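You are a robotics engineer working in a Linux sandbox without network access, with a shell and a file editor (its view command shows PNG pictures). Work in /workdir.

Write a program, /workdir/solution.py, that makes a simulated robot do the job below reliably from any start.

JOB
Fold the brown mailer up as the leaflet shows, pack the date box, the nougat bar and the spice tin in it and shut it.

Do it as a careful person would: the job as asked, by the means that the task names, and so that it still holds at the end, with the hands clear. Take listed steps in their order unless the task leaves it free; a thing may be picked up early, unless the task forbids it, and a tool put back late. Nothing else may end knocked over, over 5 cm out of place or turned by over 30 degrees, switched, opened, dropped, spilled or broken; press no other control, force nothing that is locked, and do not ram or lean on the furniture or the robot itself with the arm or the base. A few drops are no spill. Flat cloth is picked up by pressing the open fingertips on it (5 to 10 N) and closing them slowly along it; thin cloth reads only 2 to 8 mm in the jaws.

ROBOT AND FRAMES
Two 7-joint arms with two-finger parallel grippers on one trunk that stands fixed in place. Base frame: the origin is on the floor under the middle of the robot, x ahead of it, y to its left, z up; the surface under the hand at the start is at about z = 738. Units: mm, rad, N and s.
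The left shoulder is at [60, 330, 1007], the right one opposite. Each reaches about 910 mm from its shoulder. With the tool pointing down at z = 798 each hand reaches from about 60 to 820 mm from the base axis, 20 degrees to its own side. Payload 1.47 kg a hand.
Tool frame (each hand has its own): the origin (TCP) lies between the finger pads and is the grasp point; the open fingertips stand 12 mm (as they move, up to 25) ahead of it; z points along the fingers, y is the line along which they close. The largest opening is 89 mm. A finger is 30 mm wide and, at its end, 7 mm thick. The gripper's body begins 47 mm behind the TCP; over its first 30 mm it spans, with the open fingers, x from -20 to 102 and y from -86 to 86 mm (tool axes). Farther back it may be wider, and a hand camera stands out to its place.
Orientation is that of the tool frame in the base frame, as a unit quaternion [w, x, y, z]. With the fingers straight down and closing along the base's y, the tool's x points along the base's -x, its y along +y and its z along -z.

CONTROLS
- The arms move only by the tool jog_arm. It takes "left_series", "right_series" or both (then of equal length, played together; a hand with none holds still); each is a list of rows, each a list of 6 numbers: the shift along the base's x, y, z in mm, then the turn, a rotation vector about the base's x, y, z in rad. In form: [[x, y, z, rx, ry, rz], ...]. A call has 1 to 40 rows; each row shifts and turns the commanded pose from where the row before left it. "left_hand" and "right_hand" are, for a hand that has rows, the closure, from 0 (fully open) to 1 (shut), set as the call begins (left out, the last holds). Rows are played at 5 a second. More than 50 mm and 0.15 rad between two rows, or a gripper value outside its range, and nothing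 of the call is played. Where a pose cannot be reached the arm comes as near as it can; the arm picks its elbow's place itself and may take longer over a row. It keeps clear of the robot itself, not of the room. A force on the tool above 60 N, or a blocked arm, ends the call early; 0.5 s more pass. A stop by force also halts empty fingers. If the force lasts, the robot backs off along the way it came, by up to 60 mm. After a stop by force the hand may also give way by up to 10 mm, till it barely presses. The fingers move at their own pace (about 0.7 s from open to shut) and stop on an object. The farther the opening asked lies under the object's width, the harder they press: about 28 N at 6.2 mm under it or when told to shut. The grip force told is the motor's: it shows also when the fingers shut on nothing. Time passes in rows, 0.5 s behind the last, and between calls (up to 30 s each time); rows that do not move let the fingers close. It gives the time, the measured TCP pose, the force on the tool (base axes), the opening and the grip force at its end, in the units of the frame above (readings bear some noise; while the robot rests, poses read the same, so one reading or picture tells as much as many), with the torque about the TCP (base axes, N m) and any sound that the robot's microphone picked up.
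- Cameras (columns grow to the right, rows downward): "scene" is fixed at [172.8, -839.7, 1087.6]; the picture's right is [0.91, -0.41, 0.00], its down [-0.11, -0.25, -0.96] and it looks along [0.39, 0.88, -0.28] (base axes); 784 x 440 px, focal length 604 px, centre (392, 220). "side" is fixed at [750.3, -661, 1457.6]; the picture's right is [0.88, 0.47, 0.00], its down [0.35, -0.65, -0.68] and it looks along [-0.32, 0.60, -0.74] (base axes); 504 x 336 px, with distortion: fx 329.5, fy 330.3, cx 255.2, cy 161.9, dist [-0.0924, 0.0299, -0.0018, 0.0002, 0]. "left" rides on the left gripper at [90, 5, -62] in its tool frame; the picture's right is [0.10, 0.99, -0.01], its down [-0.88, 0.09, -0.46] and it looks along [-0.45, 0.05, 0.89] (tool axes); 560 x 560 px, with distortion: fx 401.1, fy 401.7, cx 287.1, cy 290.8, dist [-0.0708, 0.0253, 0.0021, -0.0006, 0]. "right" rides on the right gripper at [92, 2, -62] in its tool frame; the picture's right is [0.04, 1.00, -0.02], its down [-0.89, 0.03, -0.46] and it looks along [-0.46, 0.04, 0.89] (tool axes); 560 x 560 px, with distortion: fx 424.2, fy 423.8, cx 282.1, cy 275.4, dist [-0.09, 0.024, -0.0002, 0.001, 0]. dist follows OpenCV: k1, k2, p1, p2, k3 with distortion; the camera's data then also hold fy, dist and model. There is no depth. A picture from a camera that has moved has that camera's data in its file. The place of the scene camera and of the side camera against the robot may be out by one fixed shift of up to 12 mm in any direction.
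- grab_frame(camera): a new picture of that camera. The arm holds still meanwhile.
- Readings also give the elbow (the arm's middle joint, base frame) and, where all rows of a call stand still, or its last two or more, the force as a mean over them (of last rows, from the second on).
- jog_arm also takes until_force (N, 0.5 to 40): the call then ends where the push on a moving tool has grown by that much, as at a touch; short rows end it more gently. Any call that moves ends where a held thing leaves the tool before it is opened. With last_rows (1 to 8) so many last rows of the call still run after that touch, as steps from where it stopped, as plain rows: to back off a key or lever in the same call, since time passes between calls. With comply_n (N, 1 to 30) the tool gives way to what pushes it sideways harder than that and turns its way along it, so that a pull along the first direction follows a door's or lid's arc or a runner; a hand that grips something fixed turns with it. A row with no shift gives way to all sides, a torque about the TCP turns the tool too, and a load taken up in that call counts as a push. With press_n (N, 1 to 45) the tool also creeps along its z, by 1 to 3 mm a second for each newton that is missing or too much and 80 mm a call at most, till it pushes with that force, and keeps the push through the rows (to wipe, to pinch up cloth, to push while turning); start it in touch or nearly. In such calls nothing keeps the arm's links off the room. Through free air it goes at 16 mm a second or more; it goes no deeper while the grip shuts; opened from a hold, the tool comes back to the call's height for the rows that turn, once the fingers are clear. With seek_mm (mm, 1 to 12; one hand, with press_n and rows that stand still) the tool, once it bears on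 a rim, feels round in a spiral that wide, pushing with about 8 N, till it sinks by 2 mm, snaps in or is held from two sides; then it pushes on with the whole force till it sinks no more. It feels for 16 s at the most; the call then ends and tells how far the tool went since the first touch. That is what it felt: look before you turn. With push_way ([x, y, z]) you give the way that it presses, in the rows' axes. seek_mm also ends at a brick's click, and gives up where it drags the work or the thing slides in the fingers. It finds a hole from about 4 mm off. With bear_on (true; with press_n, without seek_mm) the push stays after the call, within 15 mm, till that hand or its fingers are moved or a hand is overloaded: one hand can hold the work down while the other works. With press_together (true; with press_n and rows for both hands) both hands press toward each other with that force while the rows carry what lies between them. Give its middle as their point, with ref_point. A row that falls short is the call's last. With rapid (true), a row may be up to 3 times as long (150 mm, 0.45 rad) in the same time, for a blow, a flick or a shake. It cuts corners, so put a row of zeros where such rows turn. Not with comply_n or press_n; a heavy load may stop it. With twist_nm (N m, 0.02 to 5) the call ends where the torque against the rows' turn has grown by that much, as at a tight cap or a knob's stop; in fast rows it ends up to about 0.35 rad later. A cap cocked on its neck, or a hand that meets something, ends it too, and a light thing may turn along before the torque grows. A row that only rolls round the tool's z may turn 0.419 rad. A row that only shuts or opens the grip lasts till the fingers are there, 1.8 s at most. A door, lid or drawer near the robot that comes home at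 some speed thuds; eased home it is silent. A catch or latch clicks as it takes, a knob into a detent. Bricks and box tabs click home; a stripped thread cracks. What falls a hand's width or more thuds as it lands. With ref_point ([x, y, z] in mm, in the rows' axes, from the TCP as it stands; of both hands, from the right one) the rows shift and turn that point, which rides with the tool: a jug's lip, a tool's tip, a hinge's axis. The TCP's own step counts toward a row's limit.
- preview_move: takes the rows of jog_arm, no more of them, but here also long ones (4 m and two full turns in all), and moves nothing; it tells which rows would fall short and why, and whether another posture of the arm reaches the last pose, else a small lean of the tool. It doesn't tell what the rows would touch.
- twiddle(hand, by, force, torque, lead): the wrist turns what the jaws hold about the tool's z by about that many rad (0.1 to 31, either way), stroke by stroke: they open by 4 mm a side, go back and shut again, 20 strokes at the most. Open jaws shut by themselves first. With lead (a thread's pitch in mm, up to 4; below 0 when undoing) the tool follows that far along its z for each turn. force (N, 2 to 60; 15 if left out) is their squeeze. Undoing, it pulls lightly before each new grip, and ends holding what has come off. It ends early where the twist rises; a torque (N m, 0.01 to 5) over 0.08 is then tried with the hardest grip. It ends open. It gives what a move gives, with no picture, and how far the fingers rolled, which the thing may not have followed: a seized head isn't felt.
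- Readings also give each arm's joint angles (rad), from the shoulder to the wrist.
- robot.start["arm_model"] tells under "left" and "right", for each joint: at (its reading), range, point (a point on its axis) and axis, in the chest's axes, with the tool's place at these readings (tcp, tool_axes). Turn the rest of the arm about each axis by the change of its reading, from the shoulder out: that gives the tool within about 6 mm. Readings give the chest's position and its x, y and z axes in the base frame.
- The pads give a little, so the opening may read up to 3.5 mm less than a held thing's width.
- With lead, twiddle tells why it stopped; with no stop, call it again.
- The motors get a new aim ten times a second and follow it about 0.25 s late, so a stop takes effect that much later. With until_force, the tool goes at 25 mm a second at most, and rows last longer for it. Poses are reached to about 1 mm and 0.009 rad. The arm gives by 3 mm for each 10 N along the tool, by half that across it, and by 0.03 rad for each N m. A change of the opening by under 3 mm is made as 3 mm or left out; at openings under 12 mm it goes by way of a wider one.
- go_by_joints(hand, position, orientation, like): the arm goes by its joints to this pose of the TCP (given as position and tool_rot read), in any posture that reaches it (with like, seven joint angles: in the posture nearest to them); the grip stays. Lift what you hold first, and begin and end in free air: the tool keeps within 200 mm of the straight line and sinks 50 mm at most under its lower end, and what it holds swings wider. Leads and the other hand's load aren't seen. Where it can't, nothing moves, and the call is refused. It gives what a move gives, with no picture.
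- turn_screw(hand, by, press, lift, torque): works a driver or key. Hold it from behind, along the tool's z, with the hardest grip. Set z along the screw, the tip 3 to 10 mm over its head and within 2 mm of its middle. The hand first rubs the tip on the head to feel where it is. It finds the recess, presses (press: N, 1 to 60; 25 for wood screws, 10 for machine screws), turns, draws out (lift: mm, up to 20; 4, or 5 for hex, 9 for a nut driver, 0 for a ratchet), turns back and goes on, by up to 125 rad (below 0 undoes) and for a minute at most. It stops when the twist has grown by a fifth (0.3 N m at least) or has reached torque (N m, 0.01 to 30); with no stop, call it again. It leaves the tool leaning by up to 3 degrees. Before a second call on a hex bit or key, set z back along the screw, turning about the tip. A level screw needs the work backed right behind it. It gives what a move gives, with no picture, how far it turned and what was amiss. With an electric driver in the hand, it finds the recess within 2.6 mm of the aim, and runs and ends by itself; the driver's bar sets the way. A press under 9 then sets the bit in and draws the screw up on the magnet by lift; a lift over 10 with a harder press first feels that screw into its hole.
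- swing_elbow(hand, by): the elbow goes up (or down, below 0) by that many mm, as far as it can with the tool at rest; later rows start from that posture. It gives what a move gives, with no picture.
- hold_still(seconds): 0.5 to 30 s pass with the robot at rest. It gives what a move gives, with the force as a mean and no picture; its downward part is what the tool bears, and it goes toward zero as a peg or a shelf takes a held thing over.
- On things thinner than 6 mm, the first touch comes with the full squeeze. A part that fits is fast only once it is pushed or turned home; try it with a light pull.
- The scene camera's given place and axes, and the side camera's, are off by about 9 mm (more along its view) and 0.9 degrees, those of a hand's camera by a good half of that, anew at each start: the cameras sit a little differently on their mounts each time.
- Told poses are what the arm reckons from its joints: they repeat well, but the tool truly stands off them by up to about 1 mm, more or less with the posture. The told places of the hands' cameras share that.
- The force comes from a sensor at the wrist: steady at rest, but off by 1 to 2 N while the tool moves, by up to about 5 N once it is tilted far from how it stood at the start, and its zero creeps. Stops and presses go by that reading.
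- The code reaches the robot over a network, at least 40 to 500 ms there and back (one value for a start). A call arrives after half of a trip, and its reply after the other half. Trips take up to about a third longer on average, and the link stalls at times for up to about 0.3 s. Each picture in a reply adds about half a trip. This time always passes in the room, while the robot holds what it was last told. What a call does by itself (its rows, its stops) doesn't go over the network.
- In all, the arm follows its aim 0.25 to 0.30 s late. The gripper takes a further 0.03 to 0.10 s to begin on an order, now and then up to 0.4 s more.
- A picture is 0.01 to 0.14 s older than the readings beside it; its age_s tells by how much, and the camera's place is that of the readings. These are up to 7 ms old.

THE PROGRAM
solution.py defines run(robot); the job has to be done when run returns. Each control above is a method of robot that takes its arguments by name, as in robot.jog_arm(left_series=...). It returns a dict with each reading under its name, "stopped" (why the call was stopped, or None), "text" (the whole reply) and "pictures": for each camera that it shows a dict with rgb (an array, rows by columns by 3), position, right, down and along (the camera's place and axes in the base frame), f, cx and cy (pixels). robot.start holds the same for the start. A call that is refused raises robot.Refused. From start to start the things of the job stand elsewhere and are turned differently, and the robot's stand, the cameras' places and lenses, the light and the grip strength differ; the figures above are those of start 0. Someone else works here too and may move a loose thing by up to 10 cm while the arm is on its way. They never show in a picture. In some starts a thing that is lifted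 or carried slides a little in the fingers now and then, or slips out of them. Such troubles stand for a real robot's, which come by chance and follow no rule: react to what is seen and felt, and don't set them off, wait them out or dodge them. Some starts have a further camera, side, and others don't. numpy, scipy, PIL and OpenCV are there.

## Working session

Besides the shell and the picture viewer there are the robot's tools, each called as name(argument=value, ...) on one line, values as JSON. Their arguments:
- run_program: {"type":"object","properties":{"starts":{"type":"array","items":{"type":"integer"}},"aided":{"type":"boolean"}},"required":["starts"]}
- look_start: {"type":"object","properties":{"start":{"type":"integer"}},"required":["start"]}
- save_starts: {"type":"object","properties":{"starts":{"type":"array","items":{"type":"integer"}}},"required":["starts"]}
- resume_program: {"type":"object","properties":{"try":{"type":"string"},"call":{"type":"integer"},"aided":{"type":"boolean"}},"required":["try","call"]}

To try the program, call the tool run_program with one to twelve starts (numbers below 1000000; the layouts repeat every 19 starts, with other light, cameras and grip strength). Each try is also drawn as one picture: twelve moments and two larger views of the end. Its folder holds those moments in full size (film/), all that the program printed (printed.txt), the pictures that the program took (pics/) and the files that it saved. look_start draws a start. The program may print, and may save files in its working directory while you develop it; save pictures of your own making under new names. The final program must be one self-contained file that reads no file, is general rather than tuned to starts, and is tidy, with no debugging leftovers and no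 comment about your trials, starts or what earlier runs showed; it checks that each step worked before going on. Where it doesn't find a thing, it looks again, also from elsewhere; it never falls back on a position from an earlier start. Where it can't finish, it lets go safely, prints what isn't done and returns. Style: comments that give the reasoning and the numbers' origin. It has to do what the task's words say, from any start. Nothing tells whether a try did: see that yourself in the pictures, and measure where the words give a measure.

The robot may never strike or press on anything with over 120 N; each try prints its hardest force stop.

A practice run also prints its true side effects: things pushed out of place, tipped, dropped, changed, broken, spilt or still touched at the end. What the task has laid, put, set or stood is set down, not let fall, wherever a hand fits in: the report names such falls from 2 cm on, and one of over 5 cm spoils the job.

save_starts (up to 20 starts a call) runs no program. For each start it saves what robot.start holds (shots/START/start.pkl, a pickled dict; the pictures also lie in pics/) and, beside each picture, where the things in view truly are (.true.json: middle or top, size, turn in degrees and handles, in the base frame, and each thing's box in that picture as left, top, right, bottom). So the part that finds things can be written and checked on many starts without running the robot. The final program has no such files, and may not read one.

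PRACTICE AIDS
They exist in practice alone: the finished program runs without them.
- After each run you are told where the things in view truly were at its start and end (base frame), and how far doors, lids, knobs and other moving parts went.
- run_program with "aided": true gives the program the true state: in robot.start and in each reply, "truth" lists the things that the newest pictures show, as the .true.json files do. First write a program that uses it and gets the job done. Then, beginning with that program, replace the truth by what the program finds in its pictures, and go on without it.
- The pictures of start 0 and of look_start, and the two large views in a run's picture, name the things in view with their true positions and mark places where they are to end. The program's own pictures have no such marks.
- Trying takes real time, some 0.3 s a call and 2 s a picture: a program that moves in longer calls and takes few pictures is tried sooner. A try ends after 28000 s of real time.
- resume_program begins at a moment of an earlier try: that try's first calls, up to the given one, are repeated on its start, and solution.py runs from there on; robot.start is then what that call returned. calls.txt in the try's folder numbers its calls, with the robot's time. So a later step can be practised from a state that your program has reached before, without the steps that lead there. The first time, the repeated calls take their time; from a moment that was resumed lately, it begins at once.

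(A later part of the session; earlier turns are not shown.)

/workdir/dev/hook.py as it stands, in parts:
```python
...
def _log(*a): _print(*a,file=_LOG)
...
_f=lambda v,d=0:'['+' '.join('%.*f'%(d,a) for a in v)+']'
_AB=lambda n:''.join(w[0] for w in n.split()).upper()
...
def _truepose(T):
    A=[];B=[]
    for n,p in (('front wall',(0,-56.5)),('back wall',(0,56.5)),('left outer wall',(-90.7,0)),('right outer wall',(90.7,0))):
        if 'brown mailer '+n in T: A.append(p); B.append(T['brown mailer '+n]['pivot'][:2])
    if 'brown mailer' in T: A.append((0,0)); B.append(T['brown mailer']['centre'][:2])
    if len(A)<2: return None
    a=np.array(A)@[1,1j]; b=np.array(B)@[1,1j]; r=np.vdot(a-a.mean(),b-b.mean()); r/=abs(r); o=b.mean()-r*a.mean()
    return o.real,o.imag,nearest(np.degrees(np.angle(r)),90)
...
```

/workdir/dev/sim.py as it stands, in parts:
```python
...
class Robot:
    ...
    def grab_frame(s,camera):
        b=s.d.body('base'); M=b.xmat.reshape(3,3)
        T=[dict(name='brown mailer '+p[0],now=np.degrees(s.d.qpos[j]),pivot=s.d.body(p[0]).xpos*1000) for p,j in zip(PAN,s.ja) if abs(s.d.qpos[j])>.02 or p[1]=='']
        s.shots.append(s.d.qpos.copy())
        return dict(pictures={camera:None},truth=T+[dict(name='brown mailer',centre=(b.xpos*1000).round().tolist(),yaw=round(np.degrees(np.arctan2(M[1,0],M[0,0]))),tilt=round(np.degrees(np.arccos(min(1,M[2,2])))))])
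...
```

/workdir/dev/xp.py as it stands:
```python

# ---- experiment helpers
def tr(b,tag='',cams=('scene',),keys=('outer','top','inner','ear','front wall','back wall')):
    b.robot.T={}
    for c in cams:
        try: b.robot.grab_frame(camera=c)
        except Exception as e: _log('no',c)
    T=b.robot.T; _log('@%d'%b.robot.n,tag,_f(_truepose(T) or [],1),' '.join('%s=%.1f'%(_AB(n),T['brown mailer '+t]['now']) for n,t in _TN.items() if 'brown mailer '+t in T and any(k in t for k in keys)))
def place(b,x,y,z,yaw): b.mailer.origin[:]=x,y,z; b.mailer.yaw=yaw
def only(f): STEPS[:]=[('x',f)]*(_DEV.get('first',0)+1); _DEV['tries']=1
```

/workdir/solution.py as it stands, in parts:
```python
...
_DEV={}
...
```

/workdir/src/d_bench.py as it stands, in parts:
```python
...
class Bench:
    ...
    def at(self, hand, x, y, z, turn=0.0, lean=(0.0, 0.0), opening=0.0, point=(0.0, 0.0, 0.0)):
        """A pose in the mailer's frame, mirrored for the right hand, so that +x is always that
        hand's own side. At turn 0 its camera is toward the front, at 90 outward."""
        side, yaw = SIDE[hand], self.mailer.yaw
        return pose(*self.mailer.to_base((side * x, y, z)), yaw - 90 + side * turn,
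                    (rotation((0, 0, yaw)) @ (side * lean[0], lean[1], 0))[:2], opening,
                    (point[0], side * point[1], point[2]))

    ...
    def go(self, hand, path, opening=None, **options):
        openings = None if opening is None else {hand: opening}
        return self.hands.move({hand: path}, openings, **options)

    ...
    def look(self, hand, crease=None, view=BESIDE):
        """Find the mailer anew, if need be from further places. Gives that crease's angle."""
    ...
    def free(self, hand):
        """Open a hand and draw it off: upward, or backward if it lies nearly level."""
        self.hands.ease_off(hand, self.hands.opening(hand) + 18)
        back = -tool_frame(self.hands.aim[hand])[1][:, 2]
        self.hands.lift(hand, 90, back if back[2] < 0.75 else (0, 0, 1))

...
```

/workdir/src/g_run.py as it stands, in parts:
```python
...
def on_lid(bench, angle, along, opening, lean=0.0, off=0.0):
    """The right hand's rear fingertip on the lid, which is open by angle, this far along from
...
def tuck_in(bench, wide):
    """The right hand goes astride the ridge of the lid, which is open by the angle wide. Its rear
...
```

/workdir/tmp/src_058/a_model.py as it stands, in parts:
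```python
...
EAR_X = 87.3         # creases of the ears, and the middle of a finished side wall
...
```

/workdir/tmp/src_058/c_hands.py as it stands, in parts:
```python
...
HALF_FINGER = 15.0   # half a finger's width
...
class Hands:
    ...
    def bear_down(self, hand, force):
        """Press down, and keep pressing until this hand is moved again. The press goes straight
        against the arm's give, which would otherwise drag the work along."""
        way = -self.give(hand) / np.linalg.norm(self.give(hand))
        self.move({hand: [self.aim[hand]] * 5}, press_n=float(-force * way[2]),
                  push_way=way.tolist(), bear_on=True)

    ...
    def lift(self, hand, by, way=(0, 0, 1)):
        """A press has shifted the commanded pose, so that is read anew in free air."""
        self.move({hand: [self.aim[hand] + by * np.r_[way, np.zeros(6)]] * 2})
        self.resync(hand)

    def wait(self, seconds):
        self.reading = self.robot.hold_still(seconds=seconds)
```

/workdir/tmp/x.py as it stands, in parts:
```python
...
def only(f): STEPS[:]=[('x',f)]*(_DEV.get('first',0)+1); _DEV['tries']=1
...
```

run_program(starts=[20,21,24,29,13,15,16,36], aided=true)

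```text
start 20: the program ran to its end; ended at 1306 s after 630 calls; force stops 0; side effects: none; picture: runs/062_start20/film.png
truly, at the start (base frame, mm): brown mailer middle [469.0, 206.0, 747.0], turned -30.0 degrees; date box middle [834.0, -16.0, 754.0], turned -46.0 degrees; brown mailer inside top [471.0, 209.0, 748.0], turned -30.0 degrees; nougat bar middle [423.0, 543.0, 754.0], turned 79.0 degrees; spice tin middle [584.0, -13.0, 754.0], turned -34.0 degrees; brown mailer right front ear middle [525.0, 77.0, 747.0], turned to -0.0 degrees (shut 90.0, open 0.0); brown mailer front wall middle [427.0, 131.0, 747.0], turned to 0.0 degrees (shut 90.0, open 0.0); brown mailer left back ear middle [413.0, 334.0, 747.0], turned to 0.0 degrees (shut 90.0, open 0.0); brown mailer left outer wall middle [365.0, 265.0, 747.0], turned to -0.0 degrees (shut 90.0, open 0.0); brown mailer left wall top middle [337.0, 281.0, 747.0], turned to -0.0 degrees (shut 90.0, open 0.0); brown mailer left inner wall middle [309.0, 296.0, 747.0], turned to -0.0 degrees (shut 90.0, open 0.0); brown mailer left lid wing middle [466.0, 403.0, 747.0], turned to 0.0 degrees (shut 90.0, open 0.0); brown mailer right outer wall middle [573.0, 146.0, 747.0], turned to -0.0 degrees (shut 90.0, open 0.0); brown mailer right wall top middle [602.0, 130.0, 747.0], turned to 0.0 degrees (shut 90.0, open 0.0); brown mailer back wall middle [511.0, 280.0, 747.0], turned to -0.0 degrees (shut 90.0, open 0.0); brown mailer right inner wall middle [629.0, 115.0, 747.0], turned to 0.0 degrees (shut 90.0, open 0.0)
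truly, at the end (base frame, mm): brown mailer middle [497.0, 17.0, 747.0], turned 86.0 degrees; date box middle [470.0, 17.0, 757.0], turned -94.0 degrees; brown mailer inside top [493.0, 17.0, 748.0], turned 86.0 degrees; nougat bar middle [518.0, 18.0, 757.0], turned 85.0 degrees; spice tin middle [489.0, 17.0, 775.0], turned -21.0 degrees; brown mailer right wall top middle [503.0, 105.0, 805.0], turned to 90.9 degrees (shut 90.0, open 0.0); brown mailer left wall top middle [490.0, -70.0, 805.0], turned to 91.6 degrees (shut 90.0, open 0.0); brown mailer left front ear middle [522.0, -73.0, 775.0], turned to 89.5 degrees (shut 90.0, open 0.0); brown mailer right outer wall middle [503.0, 108.0, 776.0], turned to 89.5 degrees (shut 90.0, open 0.0); brown mailer left outer wall middle [490.0, -74.0, 776.0], turned to 89.5 degrees (shut 90.0, open 0.0); brown mailer right inner wall middle [503.0, 101.0, 776.0], turned to 88.4 degrees (shut 90.0, open 0.0); brown mailer right lid wing middle [502.0, 96.0, 781.0], turned to 91.1 degrees (shut 90.0, open 0.0); brown mailer left lid wing middle [491.0, -62.0, 781.0], turned to 89.8 degrees (shut 90.0, open 0.0); brown mailer left inner wall middle [491.0, -67.0, 776.0], turned to 87.7 degrees (shut 90.0, open 0.0); brown mailer left back ear middle [459.0, -68.0, 774.0], turned to 89.5 degrees (shut 90.0, open 0.0); brown mailer lid middle [496.0, 17.0, 802.0], turned to 91.1 degrees (shut 90.0, open 0.0)
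truly, parts that move: brown mailer right front ear turns from 90 (shut) to 0 (open) degrees: -0 at the start, -0 to 151.6 on the way, 89.5 at the end; brown mailer front wall turns from 90 (shut) to 0 (open) degrees: 0 at the start, 0 to 127.4 on the way, 89.2 at the end; brown mailer left back ear turns from 90 (shut) to 0 (open) degrees: 0 at the start, 0 to 157.7 on the way, 89.5 at the end; brown mailer left outer wall turns from 90 (shut) to 0 (open) degrees: -0 at the start, -1.4 to 90.4 on the way, 89.5 at the end; brown mailer left wall top turns from 90 (shut) to 0 (open) degrees: -0 at the start, -0.3 to 99.2 on the way, 91.6 at the end; brown mailer left inner wall turns from 90 (shut) to 0 (open) degrees: -0 at the start, -0 to 102.5 on the way, 87.7 at the end; brown mailer left lid wing turns from 90 (shut) to 0 (open) degrees: 0 at the start, -0.3 to 151.5 on the way, 89.8 at the end; brown mailer right outer wall turns from 90 (shut) to 0 (open) degrees: -0 at the start, -0.5 to 90.4 on the way, 89.5 at the end
The mailer is folded, packed and shut.

start 21: the program ran to its end; ended at 1230 s after 601 calls; force stops 0; side effects: none; picture: runs/062_start21/film.png
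truly, at the start (base frame, mm): brown mailer middle [453.0, -156.0, 736.0], turned -68.0 degrees; date box middle [678.0, -286.0, 744.0], turned -138.0 degrees; brown mailer inside top [457.0, -155.0, 738.0], turned -68.0 degrees; nougat bar middle [700.0, 283.0, 743.0], turned 36.0 degrees; spice tin middle [420.0, -398.0, 744.0], turned 11.0 degrees; brown mailer left back ear middle [488.0, -20.0, 736.0], turned to 0.0 degrees (shut 90.0, open 0.0); brown mailer left inner wall middle [383.0, 14.0, 736.0], turned to 0.0 degrees (shut 90.0, open 0.0); brown mailer left wall top middle [395.0, -15.0, 736.0], turned to 0.0 degrees (shut 90.0, open 0.0); brown mailer left outer wall middle [407.0, -45.0, 736.0], turned to -0.0 degrees (shut 90.0, open 0.0); brown mailer left lid wing middle [572.0, 2.0, 736.0], turned to 0.0 degrees (shut 90.0, open 0.0); brown mailer right front ear middle [418.0, -292.0, 736.0], turned to -0.0 degrees (shut 90.0, open 0.0); brown mailer right inner wall middle [523.0, -327.0, 736.0], turned to 0.0 degrees (shut 90.0, open 0.0); brown mailer right wall top middle [511.0, -297.0, 736.0], turned to 0.0 degrees (shut 90.0, open 0.0); brown mailer right outer wall middle [499.0, -267.0, 736.0], turned to -0.0 degrees (shut 90.0, open 0.0); brown mailer left front ear middle [332.0, -84.0, 736.0], turned to -0.0 degrees (shut 90.0, open 0.0); brown mailer back wall middle [532.0, -124.0, 736.0], turned to -0.0 degrees (shut 90.0, open 0.0)
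truly, at the end (base frame, mm): brown mailer middle [509.0, 20.0, 736.0], turned 93.0 degrees; date box middle [482.0, 21.0, 747.0], turned -88.0 degrees; brown mailer inside top [505.0, 20.0, 738.0], turned 93.0 degrees; nougat bar middle [529.0, 22.0, 746.0], turned 93.0 degrees; spice tin middle [498.0, 20.0, 765.0], turned 3.0 degrees; brown mailer left wall top middle [513.0, -67.0, 794.0], turned to 89.3 degrees (shut 90.0, open 0.0); brown mailer right wall top middle [504.0, 108.0, 794.0], turned to 88.3 degrees (shut 90.0, open 0.0); brown mailer left outer wall middle [514.0, -71.0, 765.0], turned to 89.5 degrees (shut 90.0, open 0.0); brown mailer right front ear middle [536.0, 110.0, 764.0], turned to 89.5 degrees (shut 90.0, open 0.0); brown mailer left front ear middle [545.0, -66.0, 764.0], turned to 89.5 degrees (shut 90.0, open 0.0); brown mailer left lid wing middle [514.0, -59.0, 774.0], turned to 89.8 degrees (shut 90.0, open 0.0); brown mailer right outer wall middle [504.0, 111.0, 765.0], turned to 89.5 degrees (shut 90.0, open 0.0); brown mailer left inner wall middle [513.0, -63.0, 766.0], turned to 90.0 degrees (shut 90.0, open 0.0); brown mailer right lid wing middle [506.0, 100.0, 774.0], turned to 89.9 degrees (shut 90.0, open 0.0); brown mailer right inner wall middle [505.0, 104.0, 766.0], turned to 91.0 degrees (shut 90.0, open 0.0); brown mailer left back ear middle [482.0, -69.0, 763.0], turned to 89.5 degrees (shut 90.0, open 0.0)
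truly, parts that move: brown mailer left back ear turns from 90 (shut) to 0 (open) degrees: 0 at the start, 0 to 151.9 on the way, 89.5 at the end; brown mailer left inner wall turns from 90 (shut) to 0 (open) degrees: 0 at the start, 0 to 110 on the way, 90 at the end; brown mailer left wall top turns from 90 (shut) to 0 (open) degrees: 0 at the start, -0.4 to 98 on the way, 89.3 at the end; brown mailer left outer wall turns from 90 (shut) to 0 (open) degrees: -0 at the start, -0 to 90 on the way, 89.5 at the end; brown mailer left lid wing turns from 90 (shut) to 0 (open) degrees: 0 at the start, -1.5 to 151.5 on the way, 89.8 at the end; brown mailer right front ear turns from 90 (shut) to 0 (open) degrees: -0 at the start, -0 to 151.8 on the way, 89.5 at the end; brown mailer right inner wall turns from 90 (shut) to 0 (open) degrees: 0 at the start, 0 to 109.9 on the way, 91 at the end; brown mailer right wall top turns from 90 (shut) to 0 (open) degrees: 0 at the start, -0.3 to 98.8 on the way, 88.3 at the end
Setback while trying to pack the spice tin: the good slipped out of the fingers
The mailer is folded, packed and shut.

start 24: the program ran to its end; ended at 1498 s after 671 calls; force stops 0; side effects: none; picture: runs/062_start24/film.png
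truly, at the start (base frame, mm): brown mailer middle [557.0, -170.0, 741.0], turned 107.0 degrees; date box middle [741.0, 158.0, 749.0], turned 44.0 degrees; brown mailer inside top [554.0, -171.0, 743.0], turned 107.0 degrees; nougat bar middle [605.0, -447.0, 748.0], turned 112.0 degrees; spice tin middle [380.0, -446.0, 749.0], turned -45.0 degrees; brown mailer left lid wing middle [425.0, -317.0, 741.0], turned to 0.0 degrees (shut 90.0, open 0.0); brown mailer left back ear middle [511.0, -302.0, 741.0], turned to 0.0 degrees (shut 90.0, open 0.0); brown mailer right inner wall middle [502.0, 6.0, 741.0], turned to 0.0 degrees (shut 90.0, open 0.0); brown mailer right wall top middle [512.0, -24.0, 741.0], turned to 0.0 degrees (shut 90.0, open 0.0); brown mailer right outer wall middle [522.0, -55.0, 741.0], turned to -0.0 degrees (shut 90.0, open 0.0); brown mailer left inner wall middle [613.0, -345.0, 741.0], turned to 0.0 degrees (shut 90.0, open 0.0); brown mailer right back ear middle [444.0, -88.0, 741.0], turned to 0.0 degrees (shut 90.0, open 0.0); brown mailer left wall top middle [603.0, -315.0, 741.0], turned to 0.0 degrees (shut 90.0, open 0.0); brown mailer left outer wall middle [593.0, -284.0, 741.0], turned to -0.0 degrees (shut 90.0, open 0.0); brown mailer right front ear middle [604.0, -37.0, 741.0], turned to -0.0 degrees (shut 90.0, open 0.0); brown mailer lid middle [396.0, -220.0, 741.0], turned to -0.0 degrees (shut 90.0, open 0.0)
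truly, at the end (base frame, mm): brown mailer middle [507.0, 15.0, 741.0], turned 90.0 degrees; date box middle [476.0, 14.0, 752.0], turned -90.0 degrees; brown mailer inside top [503.0, 15.0, 743.0], turned 90.0 degrees; nougat bar middle [526.0, 16.0, 751.0], turned 90.0 degrees; spice tin middle [494.0, 13.0, 770.0], turned -15.0 degrees; brown mailer right wall top middle [507.0, 102.0, 799.0], turned to 89.5 degrees (shut 90.0, open 0.0); brown mailer left wall top middle [507.0, -73.0, 799.0], turned to 89.6 degrees (shut 90.0, open 0.0); brown mailer left front ear middle [539.0, -73.0, 769.0], turned to 89.5 degrees (shut 90.0, open 0.0); brown mailer right front ear middle [539.0, 102.0, 769.0], turned to 89.5 degrees (shut 90.0, open 0.0); brown mailer right outer wall middle [507.0, 106.0, 770.0], turned to 89.5 degrees (shut 90.0, open 0.0); brown mailer left outer wall middle [507.0, -76.0, 770.0], turned to 89.5 degrees (shut 90.0, open 0.0); brown mailer right inner wall middle [507.0, 98.0, 771.0], turned to 89.8 degrees (shut 90.0, open 0.0); brown mailer left inner wall middle [507.0, -69.0, 771.0], turned to 89.7 degrees (shut 90.0, open 0.0); brown mailer right lid wing middle [507.0, 94.0, 776.0], turned to 90.9 degrees (shut 90.0, open 0.0); brown mailer left lid wing middle [507.0, -64.0, 776.0], turned to 91.4 degrees (shut 90.0, open 0.0); brown mailer right back ear middle [476.0, 102.0, 768.0], turned to 89.5 degrees (shut 90.0, open 0.0)
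truly, parts that move: brown mailer left lid wing turns from 90 (shut) to 0 (open) degrees: 0 at the start, -0.1 to 153.5 on the way, 91.4 at the end; brown mailer left back ear turns from 90 (shut) to 0 (open) degrees: 0 at the start, 0 to 152 on the way, 89.5 at the end; brown mailer right inner wall turns from 90 (shut) to 0 (open) degrees: 0 at the start, 0 to 109.3 on the way, 89.8 at the end; brown mailer right wall top turns from 90 (shut) to 0 (open) degrees: 0 at the start, -0.3 to 95 on the way, 89.5 at the end; brown mailer right outer wall turns from 90 (shut) to 0 (open) degrees: -0 at the start, -0.7 to 90.4 on the way, 89.5 at the end; brown mailer left inner wall turns from 90 (shut) to 0 (open) degrees: 0 at the start, 0 to 108.9 on the way, 89.7 at the end; brown mailer right back ear turns from 90 (shut) to 0 (open) degrees: 0 at the start, 0 to 150.8 on the way, 89.5 at the end; brown mailer left wall top turns from 90 (shut) to 0 (open) degrees: 0 at the start, -0.3 to 99.2 on the way, 89.6 at the end
Setback while trying to pack the nougat bar: the nougat bar doesn't show in the box
The mailer is folded, packed and shut.

start 29: the program ran to its end; ended at 1623 s after 701 calls; force stops 0; side effects: none; picture: runs/062_start29/film.png
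truly, at the start (base frame, mm): brown mailer middle [449.0, -32.0, 744.0], turned 169.0 degrees; date box middle [589.0, -384.0, 751.0], turned 119.0 degrees; brown mailer inside top [448.0, -36.0, 745.0], turned 169.0 degrees; nougat bar middle [487.0, 230.0, 751.0], turned 127.0 degrees; spice tin middle [440.0, -409.0, 752.0], turned -105.0 degrees; brown mailer right front ear middle [356.0, 72.0, 744.0], turned to -0.0 degrees (shut 90.0, open 0.0); brown mailer front wall middle [466.0, 51.0, 744.0], turned to 0.0 degrees (shut 90.0, open 0.0); brown mailer right outer wall middle [331.0, -9.0, 744.0], turned to -0.0 degrees (shut 90.0, open 0.0); brown mailer tuck flap middle [400.0, -277.0, 744.0], turned to -0.0 degrees (shut 90.0, open 0.0); brown mailer right wall top middle [300.0, -2.0, 744.0], turned to -0.0 degrees (shut 90.0, open 0.0); brown mailer right inner wall middle [269.0, 4.0, 744.0], turned to -0.0 degrees (shut 90.0, open 0.0); brown mailer left lid wing middle [514.0, -219.0, 744.0], turned to 0.0 degrees (shut 90.0, open 0.0); brown mailer right back ear middle [322.0, -93.0, 744.0], turned to 0.0 degrees (shut 90.0, open 0.0); brown mailer left front ear middle [576.0, 28.0, 744.0], turned to -0.0 degrees (shut 90.0, open 0.0); brown mailer lid middle [415.0, -199.0, 744.0], turned to -0.0 degrees (shut 90.0, open 0.0); brown mailer back wall middle [432.0, -116.0, 744.0], turned to -0.0 degrees (shut 90.0, open 0.0)
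truly, at the end (base frame, mm): brown mailer middle [511.0, 26.0, 744.0], turned 92.0 degrees; date box middle [483.0, 23.0, 754.0], turned 91.0 degrees; brown mailer inside top [507.0, 25.0, 745.0], turned 92.0 degrees; nougat bar middle [531.0, 27.0, 754.0], turned 91.0 degrees; spice tin middle [501.0, 25.0, 773.0], turned -103.0 degrees; brown mailer left wall top middle [514.0, -62.0, 802.0], turned to 93.2 degrees (shut 90.0, open 0.0); brown mailer right wall top middle [509.0, 113.0, 802.0], turned to 88.7 degrees (shut 90.0, open 0.0); brown mailer left lid wing middle [516.0, -53.0, 786.0], turned to 91.0 degrees (shut 90.0, open 0.0); brown mailer left outer wall middle [514.0, -65.0, 773.0], turned to 89.5 degrees (shut 90.0, open 0.0); brown mailer right front ear middle [541.0, 114.0, 772.0], turned to 89.5 degrees (shut 90.0, open 0.0); brown mailer right lid wing middle [511.0, 105.0, 786.0], turned to 89.9 degrees (shut 90.0, open 0.0); brown mailer left front ear middle [546.0, -61.0, 772.0], turned to 89.5 degrees (shut 90.0, open 0.0); brown mailer right outer wall middle [509.0, 117.0, 773.0], turned to 89.5 degrees (shut 90.0, open 0.0); brown mailer left inner wall middle [514.0, -58.0, 773.0], turned to 86.0 degrees (shut 90.0, open 0.0); brown mailer right inner wall middle [509.0, 109.0, 774.0], turned to 90.6 degrees (shut 90.0, open 0.0); brown mailer left back ear middle [483.0, -63.0, 771.0], turned to 89.5 degrees (shut 90.0, open 0.0)
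truly, parts that move: brown mailer right front ear turns from 90 (shut) to 0 (open) degrees: -0 at the start, -0 to 151.1 on the way, 89.5 at the end; brown mailer front wall turns from 90 (shut) to 0 (open) degrees: 0 at the start, 0 to 120.5 on the way, 89.3 at the end; brown mailer right outer wall turns from 90 (shut) to 0 (open) degrees: -0 at the start, -0.7 to 90.4 on the way, 89.5 at the end; brown mailer tuck flap turns from 90 (shut) to 0 (open) degrees: -0 at the start, -0 to 122 on the way, 95.1 at the end; brown mailer right wall top turns from 90 (shut) to 0 (open) degrees: -0 at the start, -0.3 to 99.5 on the way, 88.7 at the end; brown mailer right inner wall turns from 90 (shut) to 0 (open) degrees: -0 at the start, -0 to 109.1 on the way, 90.6 at the end; brown mailer left lid wing turns from 90 (shut) to 0 (open) degrees: 0 at the start, -0.2 to 153.1 on the way, 91 at the end; brown mailer right back ear turns from 90 (shut) to 0 (open) degrees: 0 at the start, 0 to 152.5 on the way, 89.5 at the end
Setback while trying to pack the date box: the good slipped out of the fingers
The mailer is folded, packed and shut.

start 13: the program ran to its end; ended at 1461 s after 649 calls; force stops 0; side effects: none; picture: runs/062_start13/film.png
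truly, at the start (base frame, mm): brown mailer middle [600.0, 165.0, 745.0], turned 168.0 degrees; date box middle [757.0, -125.0, 752.0], turned 172.0 degrees; brown mailer inside top [599.0, 161.0, 746.0], turned 168.0 degrees; nougat bar middle [550.0, 461.0, 752.0], turned 17.0 degrees; spice tin middle [602.0, -245.0, 752.0], turned -80.0 degrees; brown mailer right front ear middle [507.0, 270.0, 745.0], turned to -0.0 degrees (shut 90.0, open 0.0); brown mailer right inner wall middle [419.0, 202.0, 745.0], turned to 0.0 degrees (shut 90.0, open 0.0); brown mailer right wall top middle [451.0, 196.0, 745.0], turned to 0.0 degrees (shut 90.0, open 0.0); brown mailer right outer wall middle [482.0, 189.0, 745.0], turned to -0.0 degrees (shut 90.0, open 0.0); brown mailer front wall middle [617.0, 248.0, 745.0], turned to 0.0 degrees (shut 90.0, open 0.0); brown mailer right back ear middle [473.0, 105.0, 745.0], turned to 0.0 degrees (shut 90.0, open 0.0); brown mailer back wall middle [582.0, 81.0, 745.0], turned to -0.0 degrees (shut 90.0, open 0.0); brown mailer right lid wing middle [466.0, 19.0, 745.0], turned to 0.0 degrees (shut 90.0, open 0.0); brown mailer left front ear middle [727.0, 224.0, 745.0], turned to -0.0 degrees (shut 90.0, open 0.0); brown mailer left outer wall middle [717.0, 140.0, 745.0], turned to -0.0 degrees (shut 90.0, open 0.0); brown mailer lid middle [565.0, -1.0, 745.0], turned to -0.0 degrees (shut 90.0, open 0.0)
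truly, at the end (base frame, mm): brown mailer middle [508.0, 15.0, 745.0], turned 96.0 degrees; date box middle [477.0, 13.0, 755.0], turned -84.0 degrees; brown mailer inside top [504.0, 14.0, 746.0], turned 96.0 degrees; nougat bar middle [528.0, 17.0, 755.0], turned 96.0 degrees; spice tin middle [496.0, 14.0, 773.0], turned -64.0 degrees; brown mailer left wall top middle [517.0, -73.0, 803.0], turned to 90.7 degrees (shut 90.0, open 0.0); brown mailer right wall top middle [499.0, 102.0, 803.0], turned to 87.8 degrees (shut 90.0, open 0.0); brown mailer left outer wall middle [517.0, -76.0, 774.0], turned to 89.5 degrees (shut 90.0, open 0.0); brown mailer right front ear middle [531.0, 105.0, 773.0], turned to 89.5 degrees (shut 90.0, open 0.0); brown mailer left front ear middle [549.0, -69.0, 773.0], turned to 89.5 degrees (shut 90.0, open 0.0); brown mailer left lid wing middle [516.0, -65.0, 779.0], turned to 88.9 degrees (shut 90.0, open 0.0); brown mailer right outer wall middle [498.0, 105.0, 774.0], turned to 89.5 degrees (shut 90.0, open 0.0); brown mailer left inner wall middle [516.0, -69.0, 774.0], turned to 88.6 degrees (shut 90.0, open 0.0); brown mailer left back ear middle [486.0, -76.0, 772.0], turned to 89.5 degrees (shut 90.0, open 0.0); brown mailer right lid wing middle [499.0, 94.0, 779.0], turned to 89.8 degrees (shut 90.0, open 0.0); brown mailer right inner wall middle [499.0, 98.0, 775.0], turned to 91.5 degrees (shut 90.0, open 0.0)
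truly, parts that move: brown mailer right front ear turns from 90 (shut) to 0 (open) degrees: -0 at the start, -0.3 to 154 on the way, 89.5 at the end; brown mailer right inner wall turns from 90 (shut) to 0 (open) degrees: 0 at the start, 0 to 108.3 on the way, 91.5 at the end; brown mailer right wall top turns from 90 (shut) to 0 (open) degrees: 0 at the start, -0.3 to 98 on the way, 87.8 at the end; brown mailer right outer wall turns from 90 (shut) to 0 (open) degrees: -0 at the start, -0.7 to 90.4 on the way, 89.5 at the end; brown mailer front wall turns from 90 (shut) to 0 (open) degrees: 0 at the start, 0 to 126.1 on the way, 89.2 at the end; brown mailer right back ear turns from 90 (shut) to 0 (open) degrees: 0 at the start, 0 to 150.4 on the way, 89.5 at the end; brown mailer back wall turns from 90 (shut) to 0 (open) degrees: -0 at the start, -0 to 130.1 on the way, 91.3 at the end; brown mailer right lid wing turns from 90 (shut) to 0 (open) degrees: 0 at the start, 0 to 151.2 on the way, 89.8 at the end
Setback while trying to pack the spice tin: the good slipped out of the fingers
The mailer is folded, packed and shut.

start 15: the program ran to its end; ended at 1490 s after 809 calls; force stops 0; side effects: none; picture: runs/062_start15/film.png
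truly, at the start (base frame, mm): brown mailer middle [510.0, -46.0, 748.0], turned -64.0 degrees; date box middle [406.0, 309.0, 756.0], turned -52.0 degrees; brown mailer inside top [513.0, -45.0, 750.0], turned -64.0 degrees; nougat bar middle [736.0, -181.0, 755.0], turned -129.0 degrees; spice tin middle [538.0, -383.0, 756.0], turned -127.0 degrees; brown mailer left inner wall middle [430.0, 119.0, 748.0], turned to 0.0 degrees (shut 90.0, open 0.0); brown mailer left wall top middle [443.0, 91.0, 748.0], turned to 0.0 degrees (shut 90.0, open 0.0); brown mailer right front ear middle [483.0, -184.0, 748.0], turned to -0.0 degrees (shut 90.0, open 0.0); brown mailer left outer wall middle [458.0, 62.0, 748.0], turned to -0.0 degrees (shut 90.0, open 0.0); brown mailer left back ear middle [537.0, 91.0, 748.0], turned to 0.0 degrees (shut 90.0, open 0.0); brown mailer front wall middle [433.0, -83.0, 748.0], turned to 0.0 degrees (shut 90.0, open 0.0); brown mailer left front ear middle [385.0, 18.0, 748.0], turned to -0.0 degrees (shut 90.0, open 0.0); brown mailer right outer wall middle [562.0, -154.0, 748.0], turned to -0.0 degrees (shut 90.0, open 0.0); brown mailer right wall top middle [576.0, -184.0, 748.0], turned to 0.0 degrees (shut 90.0, open 0.0); brown mailer right inner wall middle [590.0, -212.0, 748.0], turned to 0.0 degrees (shut 90.0, open 0.0); brown mailer left lid wing middle [619.0, 118.0, 748.0], turned to 0.0 degrees (shut 90.0, open 0.0)
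truly, at the end (base frame, mm): brown mailer middle [518.0, 12.0, 748.0], turned 85.0 degrees; date box middle [486.0, 15.0, 759.0], turned -95.0 degrees; brown mailer inside top [514.0, 13.0, 750.0], turned 85.0 degrees; nougat bar middle [537.0, 11.0, 758.0], turned -95.0 degrees; spice tin middle [506.0, 11.0, 777.0], turned -132.0 degrees; brown mailer right wall top middle [525.0, 100.0, 806.0], turned to 87.8 degrees (shut 90.0, open 0.0); brown mailer left wall top middle [510.0, -75.0, 806.0], turned to 89.9 degrees (shut 90.0, open 0.0); brown mailer right outer wall middle [526.0, 103.0, 777.0], turned to 89.5 degrees (shut 90.0, open 0.0); brown mailer left front ear middle [542.0, -78.0, 776.0], turned to 89.5 degrees (shut 90.0, open 0.0); brown mailer left outer wall middle [510.0, -78.0, 777.0], turned to 89.5 degrees (shut 90.0, open 0.0); brown mailer right front ear middle [557.0, 97.0, 776.0], turned to 89.5 degrees (shut 90.0, open 0.0); brown mailer right inner wall middle [525.0, 96.0, 778.0], turned to 91.5 degrees (shut 90.0, open 0.0); brown mailer right lid wing middle [524.0, 91.0, 783.0], turned to 90.2 degrees (shut 90.0, open 0.0); brown mailer left inner wall middle [510.0, -71.0, 778.0], turned to 89.4 degrees (shut 90.0, open 0.0); brown mailer left lid wing middle [511.0, -67.0, 783.0], turned to 90.8 degrees (shut 90.0, open 0.0); brown mailer right back ear middle [494.0, 102.0, 775.0], turned to 89.7 degrees (shut 90.0, open 0.0)
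truly, parts that move: brown mailer left inner wall turns from 90 (shut) to 0 (open) degrees: 0 at the start, 0 to 107.7 on the way, 89.4 at the end; brown mailer left wall top turns from 90 (shut) to 0 (open) degrees: 0 at the start, -0.3 to 98.7 on the way, 89.9 at the end; brown mailer right front ear turns from 90 (shut) to 0 (open) degrees: -0 at the start, -0 to 153.8 on the way, 89.5 at the end; brown mailer left outer wall turns from 90 (shut) to 0 (open) degrees: -0 at the start, -0 to 90.3 on the way, 89.5 at the end; brown mailer left back ear turns from 90 (shut) to 0 (open) degrees: 0 at the start, 0 to 157.9 on the way, 89.5 at the end; brown mailer front wall turns from 90 (shut) to 0 (open) degrees: 0 at the start, 0 to 129 on the way, 89.2 at the end; brown mailer left front ear turns from 90 (shut) to 0 (open) degrees: -0 at the start, -0 to 153.3 on the way, 89.5 at the end; brown mailer right outer wall turns from 90 (shut) to 0 (open) degrees: -0 at the start, -0.7 to 90.4 on the way, 89.5 at the end
Setback while trying to lay the blank out: the nougat bar isn't where it was seen
Setback while trying to lay the blank out: the nougat bar isn't where it was seen
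Setback while trying to lift the lid's edge: the back crease isn't bent far enough
The mailer is folded, packed and shut.

start 16: the program ran to its end; ended at 1326 s after 713 calls; force stops 0; side effects: none; picture: runs/062_start16/film.png
truly, at the start (base frame, mm): brown mailer middle [548.0, -117.0, 739.0], turned 22.0 degrees; date box middle [401.0, 227.0, 747.0], turned 89.0 degrees; brown mailer inside top [547.0, -114.0, 741.0], turned 22.0 degrees; nougat bar middle [719.0, -332.0, 746.0], turned 38.0 degrees; spice tin middle [439.0, -344.0, 747.0], turned -80.0 degrees; brown mailer left lid wing middle [392.0, 3.0, 739.0], turned to 0.0 degrees (shut 90.0, open 0.0); brown mailer lid middle [485.0, 40.0, 739.0], turned to -0.0 degrees (shut 90.0, open 0.0); brown mailer tuck flap middle [456.0, 114.0, 739.0], turned to -0.0 degrees (shut 90.0, open 0.0); brown mailer left back ear middle [413.0, -81.0, 739.0], turned to 0.0 degrees (shut 90.0, open 0.0); brown mailer back wall middle [517.0, -38.0, 739.0], turned to -0.0 degrees (shut 90.0, open 0.0); brown mailer left front ear middle [475.0, -237.0, 739.0], turned to -0.0 degrees (shut 90.0, open 0.0); brown mailer right lid wing middle [579.0, 78.0, 739.0], turned to 0.0 degrees (shut 90.0, open 0.0); brown mailer left outer wall middle [437.0, -162.0, 739.0], turned to -0.0 degrees (shut 90.0, open 0.0); brown mailer left wall top middle [407.0, -174.0, 739.0], turned to 0.0 degrees (shut 90.0, open 0.0); brown mailer left inner wall middle [377.0, -186.0, 739.0], turned to 0.0 degrees (shut 90.0, open 0.0); brown mailer right back ear middle [621.0, 2.0, 739.0], turned to 0.0 degrees (shut 90.0, open 0.0)
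truly, at the end (base frame, mm): brown mailer middle [513.0, 32.0, 739.0], turned 90.0 degrees; date box middle [482.0, 29.0, 750.0], turned 91.0 degrees; brown mailer inside top [509.0, 32.0, 741.0], turned 90.0 degrees; nougat bar middle [532.0, 32.0, 749.0], turned 90.0 degrees; spice tin middle [502.0, 30.0, 768.0], turned -80.0 degrees; brown mailer left wall top middle [514.0, -56.0, 797.0], turned to 89.0 degrees (shut 90.0, open 0.0); brown mailer right wall top middle [513.0, 120.0, 797.0], turned to 92.1 degrees (shut 90.0, open 0.0); brown mailer left outer wall middle [514.0, -59.0, 768.0], turned to 89.5 degrees (shut 90.0, open 0.0); brown mailer left front ear middle [546.0, -55.0, 767.0], turned to 89.5 degrees (shut 90.0, open 0.0); brown mailer right front ear middle [544.0, 120.0, 767.0], turned to 89.5 degrees (shut 90.0, open 0.0); brown mailer right outer wall middle [513.0, 123.0, 768.0], turned to 89.5 degrees (shut 90.0, open 0.0); brown mailer left lid wing middle [514.0, -47.0, 776.0], turned to 89.6 degrees (shut 90.0, open 0.0); brown mailer right lid wing middle [513.0, 112.0, 776.0], turned to 90.1 degrees (shut 90.0, open 0.0); brown mailer left inner wall middle [514.0, -52.0, 769.0], turned to 90.3 degrees (shut 90.0, open 0.0); brown mailer right inner wall middle [513.0, 116.0, 768.0], turned to 87.2 degrees (shut 90.0, open 0.0); brown mailer left back ear middle [483.0, -56.0, 766.0], turned to 89.5 degrees (shut 90.0, open 0.0)
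truly, parts that move: brown mailer left lid wing turns from 90 (shut) to 0 (open) degrees: 0 at the start, -0.2 to 151.4 on the way, 89.6 at the end; brown mailer lid turns from 90 (shut) to 0 (open) degrees: -0 at the start, -69.6 to 91.1 on the way, 88.7 at the end; brown mailer tuck flap turns from 90 (shut) to 0 (open) degrees: -0 at the start, -0.3 to 122.6 on the way, 90.9 at the end; brown mailer left back ear turns from 90 (shut) to 0 (open) degrees: 0 at the start, 0 to 150.5 on the way, 89.5 at the end; brown mailer back wall turns from 90 (shut) to 0 (open) degrees: -0 at the start, -0 to 132.2 on the way, 91.1 at the end; brown mailer left front ear turns from 90 (shut) to 0 (open) degrees: -0 at the start, -0 to 160.5 on the way, 89.5 at the end; brown mailer right lid wing turns from 90 (shut) to 0 (open) degrees: 0 at the start, -0.2 to 152.1 on the way, 90.1 at the end; brown mailer left outer wall turns from 90 (shut) to 0 (open) degrees: -0 at the start, -0 to 90.1 on the way, 89.5 at the end
Setback while trying to pack the date box: the good slipped out of the fingers
Setback while trying to shut the lid: the lid doesn't stay down
The mailer is folded, packed and shut.

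start 36: the program ran to its end; ended at 1195 s after 553 calls; force stops 0; side effects: none; picture: runs/062_start36/film.png
truly, at the start (base frame, mm): brown mailer middle [603.0, -1.0, 741.0], turned 118.0 degrees; date box middle [678.0, -285.0, 749.0], turned 113.0 degrees; brown mailer inside top [599.0, -3.0, 743.0], turned 118.0 degrees; nougat bar middle [632.0, 299.0, 748.0], turned -14.0 degrees; spice tin middle [572.0, -286.0, 749.0], turned -118.0 degrees; brown mailer right inner wall middle [515.0, 161.0, 741.0], turned to 0.0 degrees (shut 90.0, open 0.0); brown mailer right wall top middle [530.0, 133.0, 741.0], turned to 0.0 degrees (shut 90.0, open 0.0); brown mailer right outer wall middle [545.0, 105.0, 741.0], turned to -0.0 degrees (shut 90.0, open 0.0); brown mailer right back ear middle [475.0, 58.0, 741.0], turned to 0.0 degrees (shut 90.0, open 0.0); brown mailer right front ear middle [623.0, 138.0, 741.0], turned to -0.0 degrees (shut 90.0, open 0.0); brown mailer right lid wing middle [405.0, 7.0, 741.0], turned to 0.0 degrees (shut 90.0, open 0.0); brown mailer tuck flap middle [383.0, -120.0, 741.0], turned to -0.0 degrees (shut 90.0, open 0.0); brown mailer left lid wing middle [501.0, -170.0, 741.0], turned to 0.0 degrees (shut 90.0, open 0.0); brown mailer lid middle [453.0, -81.0, 741.0], turned to -0.0 degrees (shut 90.0, open 0.0); brown mailer back wall middle [527.0, -42.0, 741.0], turned to -0.0 degrees (shut 90.0, open 0.0); brown mailer front wall middle [677.0, 40.0, 741.0], turned to 0.0 degrees (shut 90.0, open 0.0)
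truly, at the end (base frame, mm): brown mailer middle [512.0, 22.0, 741.0], turned 87.0 degrees; date box middle [481.0, 23.0, 752.0], turned 86.0 degrees; brown mailer inside top [508.0, 22.0, 743.0], turned 87.0 degrees; nougat bar middle [531.0, 20.0, 751.0], turned -94.0 degrees; spice tin middle [502.0, 24.0, 770.0], turned 164.0 degrees; brown mailer right wall top middle [517.0, 110.0, 800.0], turned to 88.2 degrees (shut 90.0, open 0.0); brown mailer left wall top middle [506.0, -65.0, 799.0], turned to 89.4 degrees (shut 90.0, open 0.0); brown mailer left front ear middle [538.0, -67.0, 769.0], turned to 89.5 degrees (shut 90.0, open 0.0); brown mailer right outer wall middle [517.0, 113.0, 771.0], turned to 89.5 degrees (shut 90.0, open 0.0); brown mailer left outer wall middle [506.0, -69.0, 771.0], turned to 89.5 degrees (shut 90.0, open 0.0); brown mailer right front ear middle [549.0, 108.0, 769.0], turned to 89.5 degrees (shut 90.0, open 0.0); brown mailer right lid wing middle [516.0, 102.0, 776.0], turned to 89.2 degrees (shut 90.0, open 0.0); brown mailer right inner wall middle [517.0, 106.0, 771.0], turned to 91.1 degrees (shut 90.0, open 0.0); brown mailer left lid wing middle [507.0, -57.0, 776.0], turned to 89.4 degrees (shut 90.0, open 0.0); brown mailer left inner wall middle [507.0, -61.0, 771.0], turned to 89.9 degrees (shut 90.0, open 0.0); brown mailer right back ear middle [486.0, 112.0, 769.0], turned to 89.5 degrees (shut 90.0, open 0.0)
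truly, parts that move: brown mailer right inner wall turns from 90 (shut) to 0 (open) degrees: 0 at the start, 0 to 109.5 on the way, 91.1 at the end; brown mailer right wall top turns from 90 (shut) to 0 (open) degrees: 0 at the start, -0.3 to 98.6 on the way, 88.2 at the end; brown mailer right outer wall turns from 90 (shut) to 0 (open) degrees: -0 at the start, -0.5 to 90.4 on the way, 89.5 at the end; brown mailer right back ear turns from 90 (shut) to 0 (open) degrees: 0 at the start, 0 to 149.7 on the way, 89.5 at the end; brown mailer right front ear turns from 90 (shut) to 0 (open) degrees: -0 at the start, -0 to 150.9 on the way, 89.5 at the end; brown mailer right lid wing turns from 90 (shut) to 0 (open) degrees: 0 at the start, 0 to 150.6 on the way, 89.2 at the end; brown mailer tuck flap turns from 90 (shut) to 0 (open) degrees: -0 at the start, -0.1 to 122.2 on the way, 88.4 at the end; brown mailer left lid wing turns from 90 (shut) to 0 (open) degrees: 0 at the start, -0.3 to 150.9 on the way, 89.4 at the end
The mailer is folded, packed and shut.
```

```bash
cd /workdir; cp -r src tmp/src_062; for s in 21 29 16; do dev/st 062_start$s 16 0 200 | sed 's/L\[8[^R]*R/R/' | sed -n '7p;11,40p' | grep -v "ease_off\|free:\|let_go\|1612"; done
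```

```text
@579 look [508.6 18.7 734.9 92.3] err[0.0 0.6 0.1] sh[0.72 0.72 0.72 0.72] F=89(90) B=89(90) L=-38(-40) T=72(72) LW=92(90) RW=92(90)
 583 tuck_in:1607 t1191 R[-1.7 -10.2 91.7]F[-2 -3 2]w56.8/2 
 584 tuck_in:1608 t1193 R[-1.2 -18.1 80.0]F[-4 4 6]w58.3/6.8 
 585 tuck_in:1609 t1194 L[90.4 -2.4 73.7]F[1 -4 29]w50.5/1.4 R[0.1 -62.3 68.8]F[0 1 1]w56.3/1.1 stopped in row 3 (right hand): the held thing left the tool
 586 tuck_in:1609 t1195 L[90.2 -2.2 73.7]F[2 -3 29]w50.5/1.2 R[0.3 -63.3 69.5]F[-0 0 1]w56.0/0.3 
 587 tuck_in:1611 t1196 R[-0.4 -54.4 68.2]F[-1 -1 0]w38.0/0.2 
 588 tuck_in:1611 t1197 R[0.4 -45.1 67.6]F[-0 -1 0]w20.0/0 
 589 tuck_in:1611 t1198 R[0.5 -35.7 67.8]F[-0 -1 0]w0.0/22 
 590 shut_lid:1627 t1201 R[0.2 -36.1 56.8]F[-3 3 10]w0.0/22 
 591 shut_lid:1629/wait t1209 R[0.3 -36.2 56.8]F[-3 2 9]w0.0/22 
 592 shut_lid:1630/lift t1210 R[0.5 -35.5 91.5]F[-1 -0 -1]w0.0/22 
 593 shut_lid:1631/lift t1212 L[90.1 1.3 86.8]F[1 1 1]w49.9/0.1 
 599 shut_lid:1634/look t1226 R[-149.6 -0.9 256.6]F[-0 -0 -1]w88.7/0.1 
@600 look [509.9 21.0 734.9 92.6] err[0.9 0.7 -0.5] sh[0.90 0.90 0.90 0.90] F=89 B=89 LW=92(90) RW=92(90)
## The mailer is folded, packed and shut.
## end t1230 real 1756 cpu 30
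@679 look [513.9 23.9 742.5 90.5] err[-0.4 0.3 -0.2] sh[0.74 0.74 0.75 0.74] F=89(90) B=89(90) L=-36(-40) T=70(72) LW=94(90) RW=92(91)
 683 tuck_in:1607 t1576 R[1.1 -9.1 92.5]F[-0 -1 3]w56.8/1.3 
 684 tuck_in:1608 t1578 R[1.2 -17.5 81.5]F[-2 4 8]w58.4/6.8 
 685 tuck_in:1609 t1580 R[1.7 -61.5 69.1]F[0 2 2]w56.0/1.4 stopped in row 3 (right hand): the held thing left the tool
 686 tuck_in:1609 t1581 R[0.9 -62.2 69.5]F[1 2 2]w56.0/0.6 
 687 tuck_in:1611 t1582 R[-0.0 -54.7 68.1]F[-1 -0 2]w37.7/0.2 
 688 tuck_in:1611 t1584 R[0.2 -46.5 67.5]F[-0 -0 1]w20.0/1.2 
 689 tuck_in:1611 t1586 R[0.0 -36.0 67.5]F[0 1 1]w0.0/22 
 690 shut_lid:1627 t1588 R[0.2 -35.7 56.8]F[-2 4 11]w0.0/22 
 691 shut_lid:1629/wait t1597 R[0.3 -35.8 56.8]F[-2 4 10]w0.0/22 
 692 shut_lid:1630/lift t1599 R[-0.2 -35.2 91.5]F[0 1 0]w0.0/21 
 693 shut_lid:1631/lift t1600 L[91.2 4.6 85.9]F[-1 -2 -4]w50.0/0.1 
 699 shut_lid:1634/look t1618 R[-149.7 0.6 257.0]F[-0 1 0]w88.8/0 
@700 look [512.2 26.4 742.5 91.2] err[0.8 0.7 -0.4] sh[0.78 0.78 0.78 0.78] F=89 B=89 LW=94(90) RW=92(91) RI=90(86)
## The mailer is folded, packed and shut.
## end t1623 real 2105 cpu 31
@659 look [508.4 23.2 737.6 90.5] err[0.6 -0.9 -0.2] sh[0.86 0.86 0.86 0.86] F=89(90) B=89(90) L=-38(-39) T=72(72) LW=92(90) RW=92(90)
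 663 tuck_in:1607 t1219 R[-0.2 -11.9 92.6]F[-1 -3 2]w56.7/1.5 
 664 tuck_in:1608 t1220 R[0.3 -19.4 80.9]F[-3 3 6]w58.3/6.8 
 665 tuck_in:1609 t1222 L[90.5 -9.5 74.9]F[1 -11 27]w50.8/0.3 R[7.5 -46.2 72.5]F[-4 5 6]w58.9/7.4 stopped in row 3 (right hand): the held thing left the tool
 666 tuck_in:1609 t1224 L[91.4 -10.6 75.1]F[2 -13 28]w50.8/0.1 R[8.1 -48.7 72.8]F[-5 5 7]w58.9/7 stopped in row 2 (right hand): the held thing left the tool
 667 tuck_in:1609 t1225 L[91.3 -10.6 75.2]F[2 -12 28]w50.8/0.1 R[7.8 -49.1 73.0]F[-5 6 6]w58.3/5.9 stopped in row 2 (right hand): the held thing left the tool
 668 tuck_in:1609 t1227 L[90.8 -9.9 75.1]F[2 -11 28]w50.8/0.1 R[7.5 -49.1 73.0]F[-5 7 7]w58.1/5.7 stopped in row 2 (right hand): the held thing left the tool
 669 tuck_in:1609 t1228 L[91.4 -12.0 75.0]F[0 -17 26]w50.5/0 R[7.9 -54.0 73.0]F[-1 20 14]w60.8/14 
 670 tuck_in:1611 t1229 L[90.9 -11.7 75.2]F[0 -16 26]w50.5/0 R[6.7 -51.0 73.2]F[2 9 11]w56.4/28 
 671 tuck_in:1611 t1230 R[4.1 -46.1 73.4]F[1 3 7]w55.9/28 
 672 tuck_in:1611 t1232 R[1.7 -40.9 74.7]F[-1 -4 9]w54.8/28 
 673 shut_lid:1627 t1234 R[1.8 -42.1 72.1]F[-5 -2 27]w54.8/28 
 674 shut_lid:1629/wait t1242 R[2.1 -42.0 72.0]F[-5 -2 27]w54.8/28 
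 675 shut_lid:1630/lift t1244 R[-2.1 -38.7 93.9]F[-3 -2 5]w31.3/27 stopped in row 3 (right hand): the held thing left the tool
 676 shut_lid:1630/lift t1245 R[-2.0 -37.4 93.8]F[-7 -2 9]w31.6/28 
 677 shut_lid:1631/lift t1246 L[90.1 1.5 89.8]F[1 -1 0]w50.8/0.6 R[0.8 -36.5 94.4]F[-3 -1 10]w30.0/27 
 683 shut_lid:1634/look t1260 R[-150.0 0.1 256.9]F[0 -1 0]w88.8/0 
@684 look [514.3 32.2 737.6 90.1] err[2.0 0.2 -0.3] sh[0.69 0.72 0.69 0.72] F=89 B=89 L=48(45) T=90(73) LW=92(90) RW=92(90)
## Setback while trying to shut the lid: the lid doesn't stay down
```

```bash
cd /workdir && cat >> dev/xp.py <<'E'
def tl(b,tag):
    b.robot.T={}
    for c in ('scene','right','left'):
        b.robot.grab_frame(camera=c)
    _log('@%d'%b.robot.n,tag,_f(_truepose(b.robot.T) or [],1),' '.join('%s=%.1f/z%.0f'%(_AB(n[13:]),t['now'],t['centre'][2]-b.table) for n,t in sorted(b.robot.T.items()) if 'lid' in n or 'tuck' in n or 'front wall' in n or 'back wall' in n))
E
cat > tmp/x1.py <<'E'
_DEV['fd']=1
def x(bench):
    b=bench
    bench.look("right", "lid")
    bench.go("left", [bench.at("left", 220, -30, 130, 0, (20, 0))]
             + [bench.at("left", x, -2, z, -90, (82, 0), 50, (-HALF_FINGER, 0, 0))
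                for x, z in ((130, 80), (EAR_X+2.5, 66))], 50)
    bench.hands.bear_down("left", 30)
    wide = 90 - bench.look("right", "lid")
    tuck_in(bench, wide)
    tl(b,'tucked')
    bench.go("right", on_lid(bench, -6, 92, 0), speed=10, until_force=20)
    b.hands.wait(8)
    tl(b,'pressed')
    b.hands.lift("right", 40)
    tl(b,'up'); b.hands.wait(5); tl(b,'5s')
    bench.hands.lift("left", 30)
    tl(b,'left off')
    for _ in range(2): b.hands.wait(15); tl(b,'15s')
    b.free('left'); tl(b,'left free')
    bench.go("right", on_lid(bench, -6, 92, 0), speed=20, until_force=20)
    b.hands.wait(30)
    tl(b,'pressed 30')
    b.hands.lift("right", 40)
    tl(b,'up')
    for _ in range(3): b.hands.wait(15); tl(b,'15s')
only(x)
E
cat dev/xp.py tmp/x1.py > tmp/x.py; dev/mk first=16 run=062_start29 extra=tmp/x.py
```

```text
resume at call 673
```

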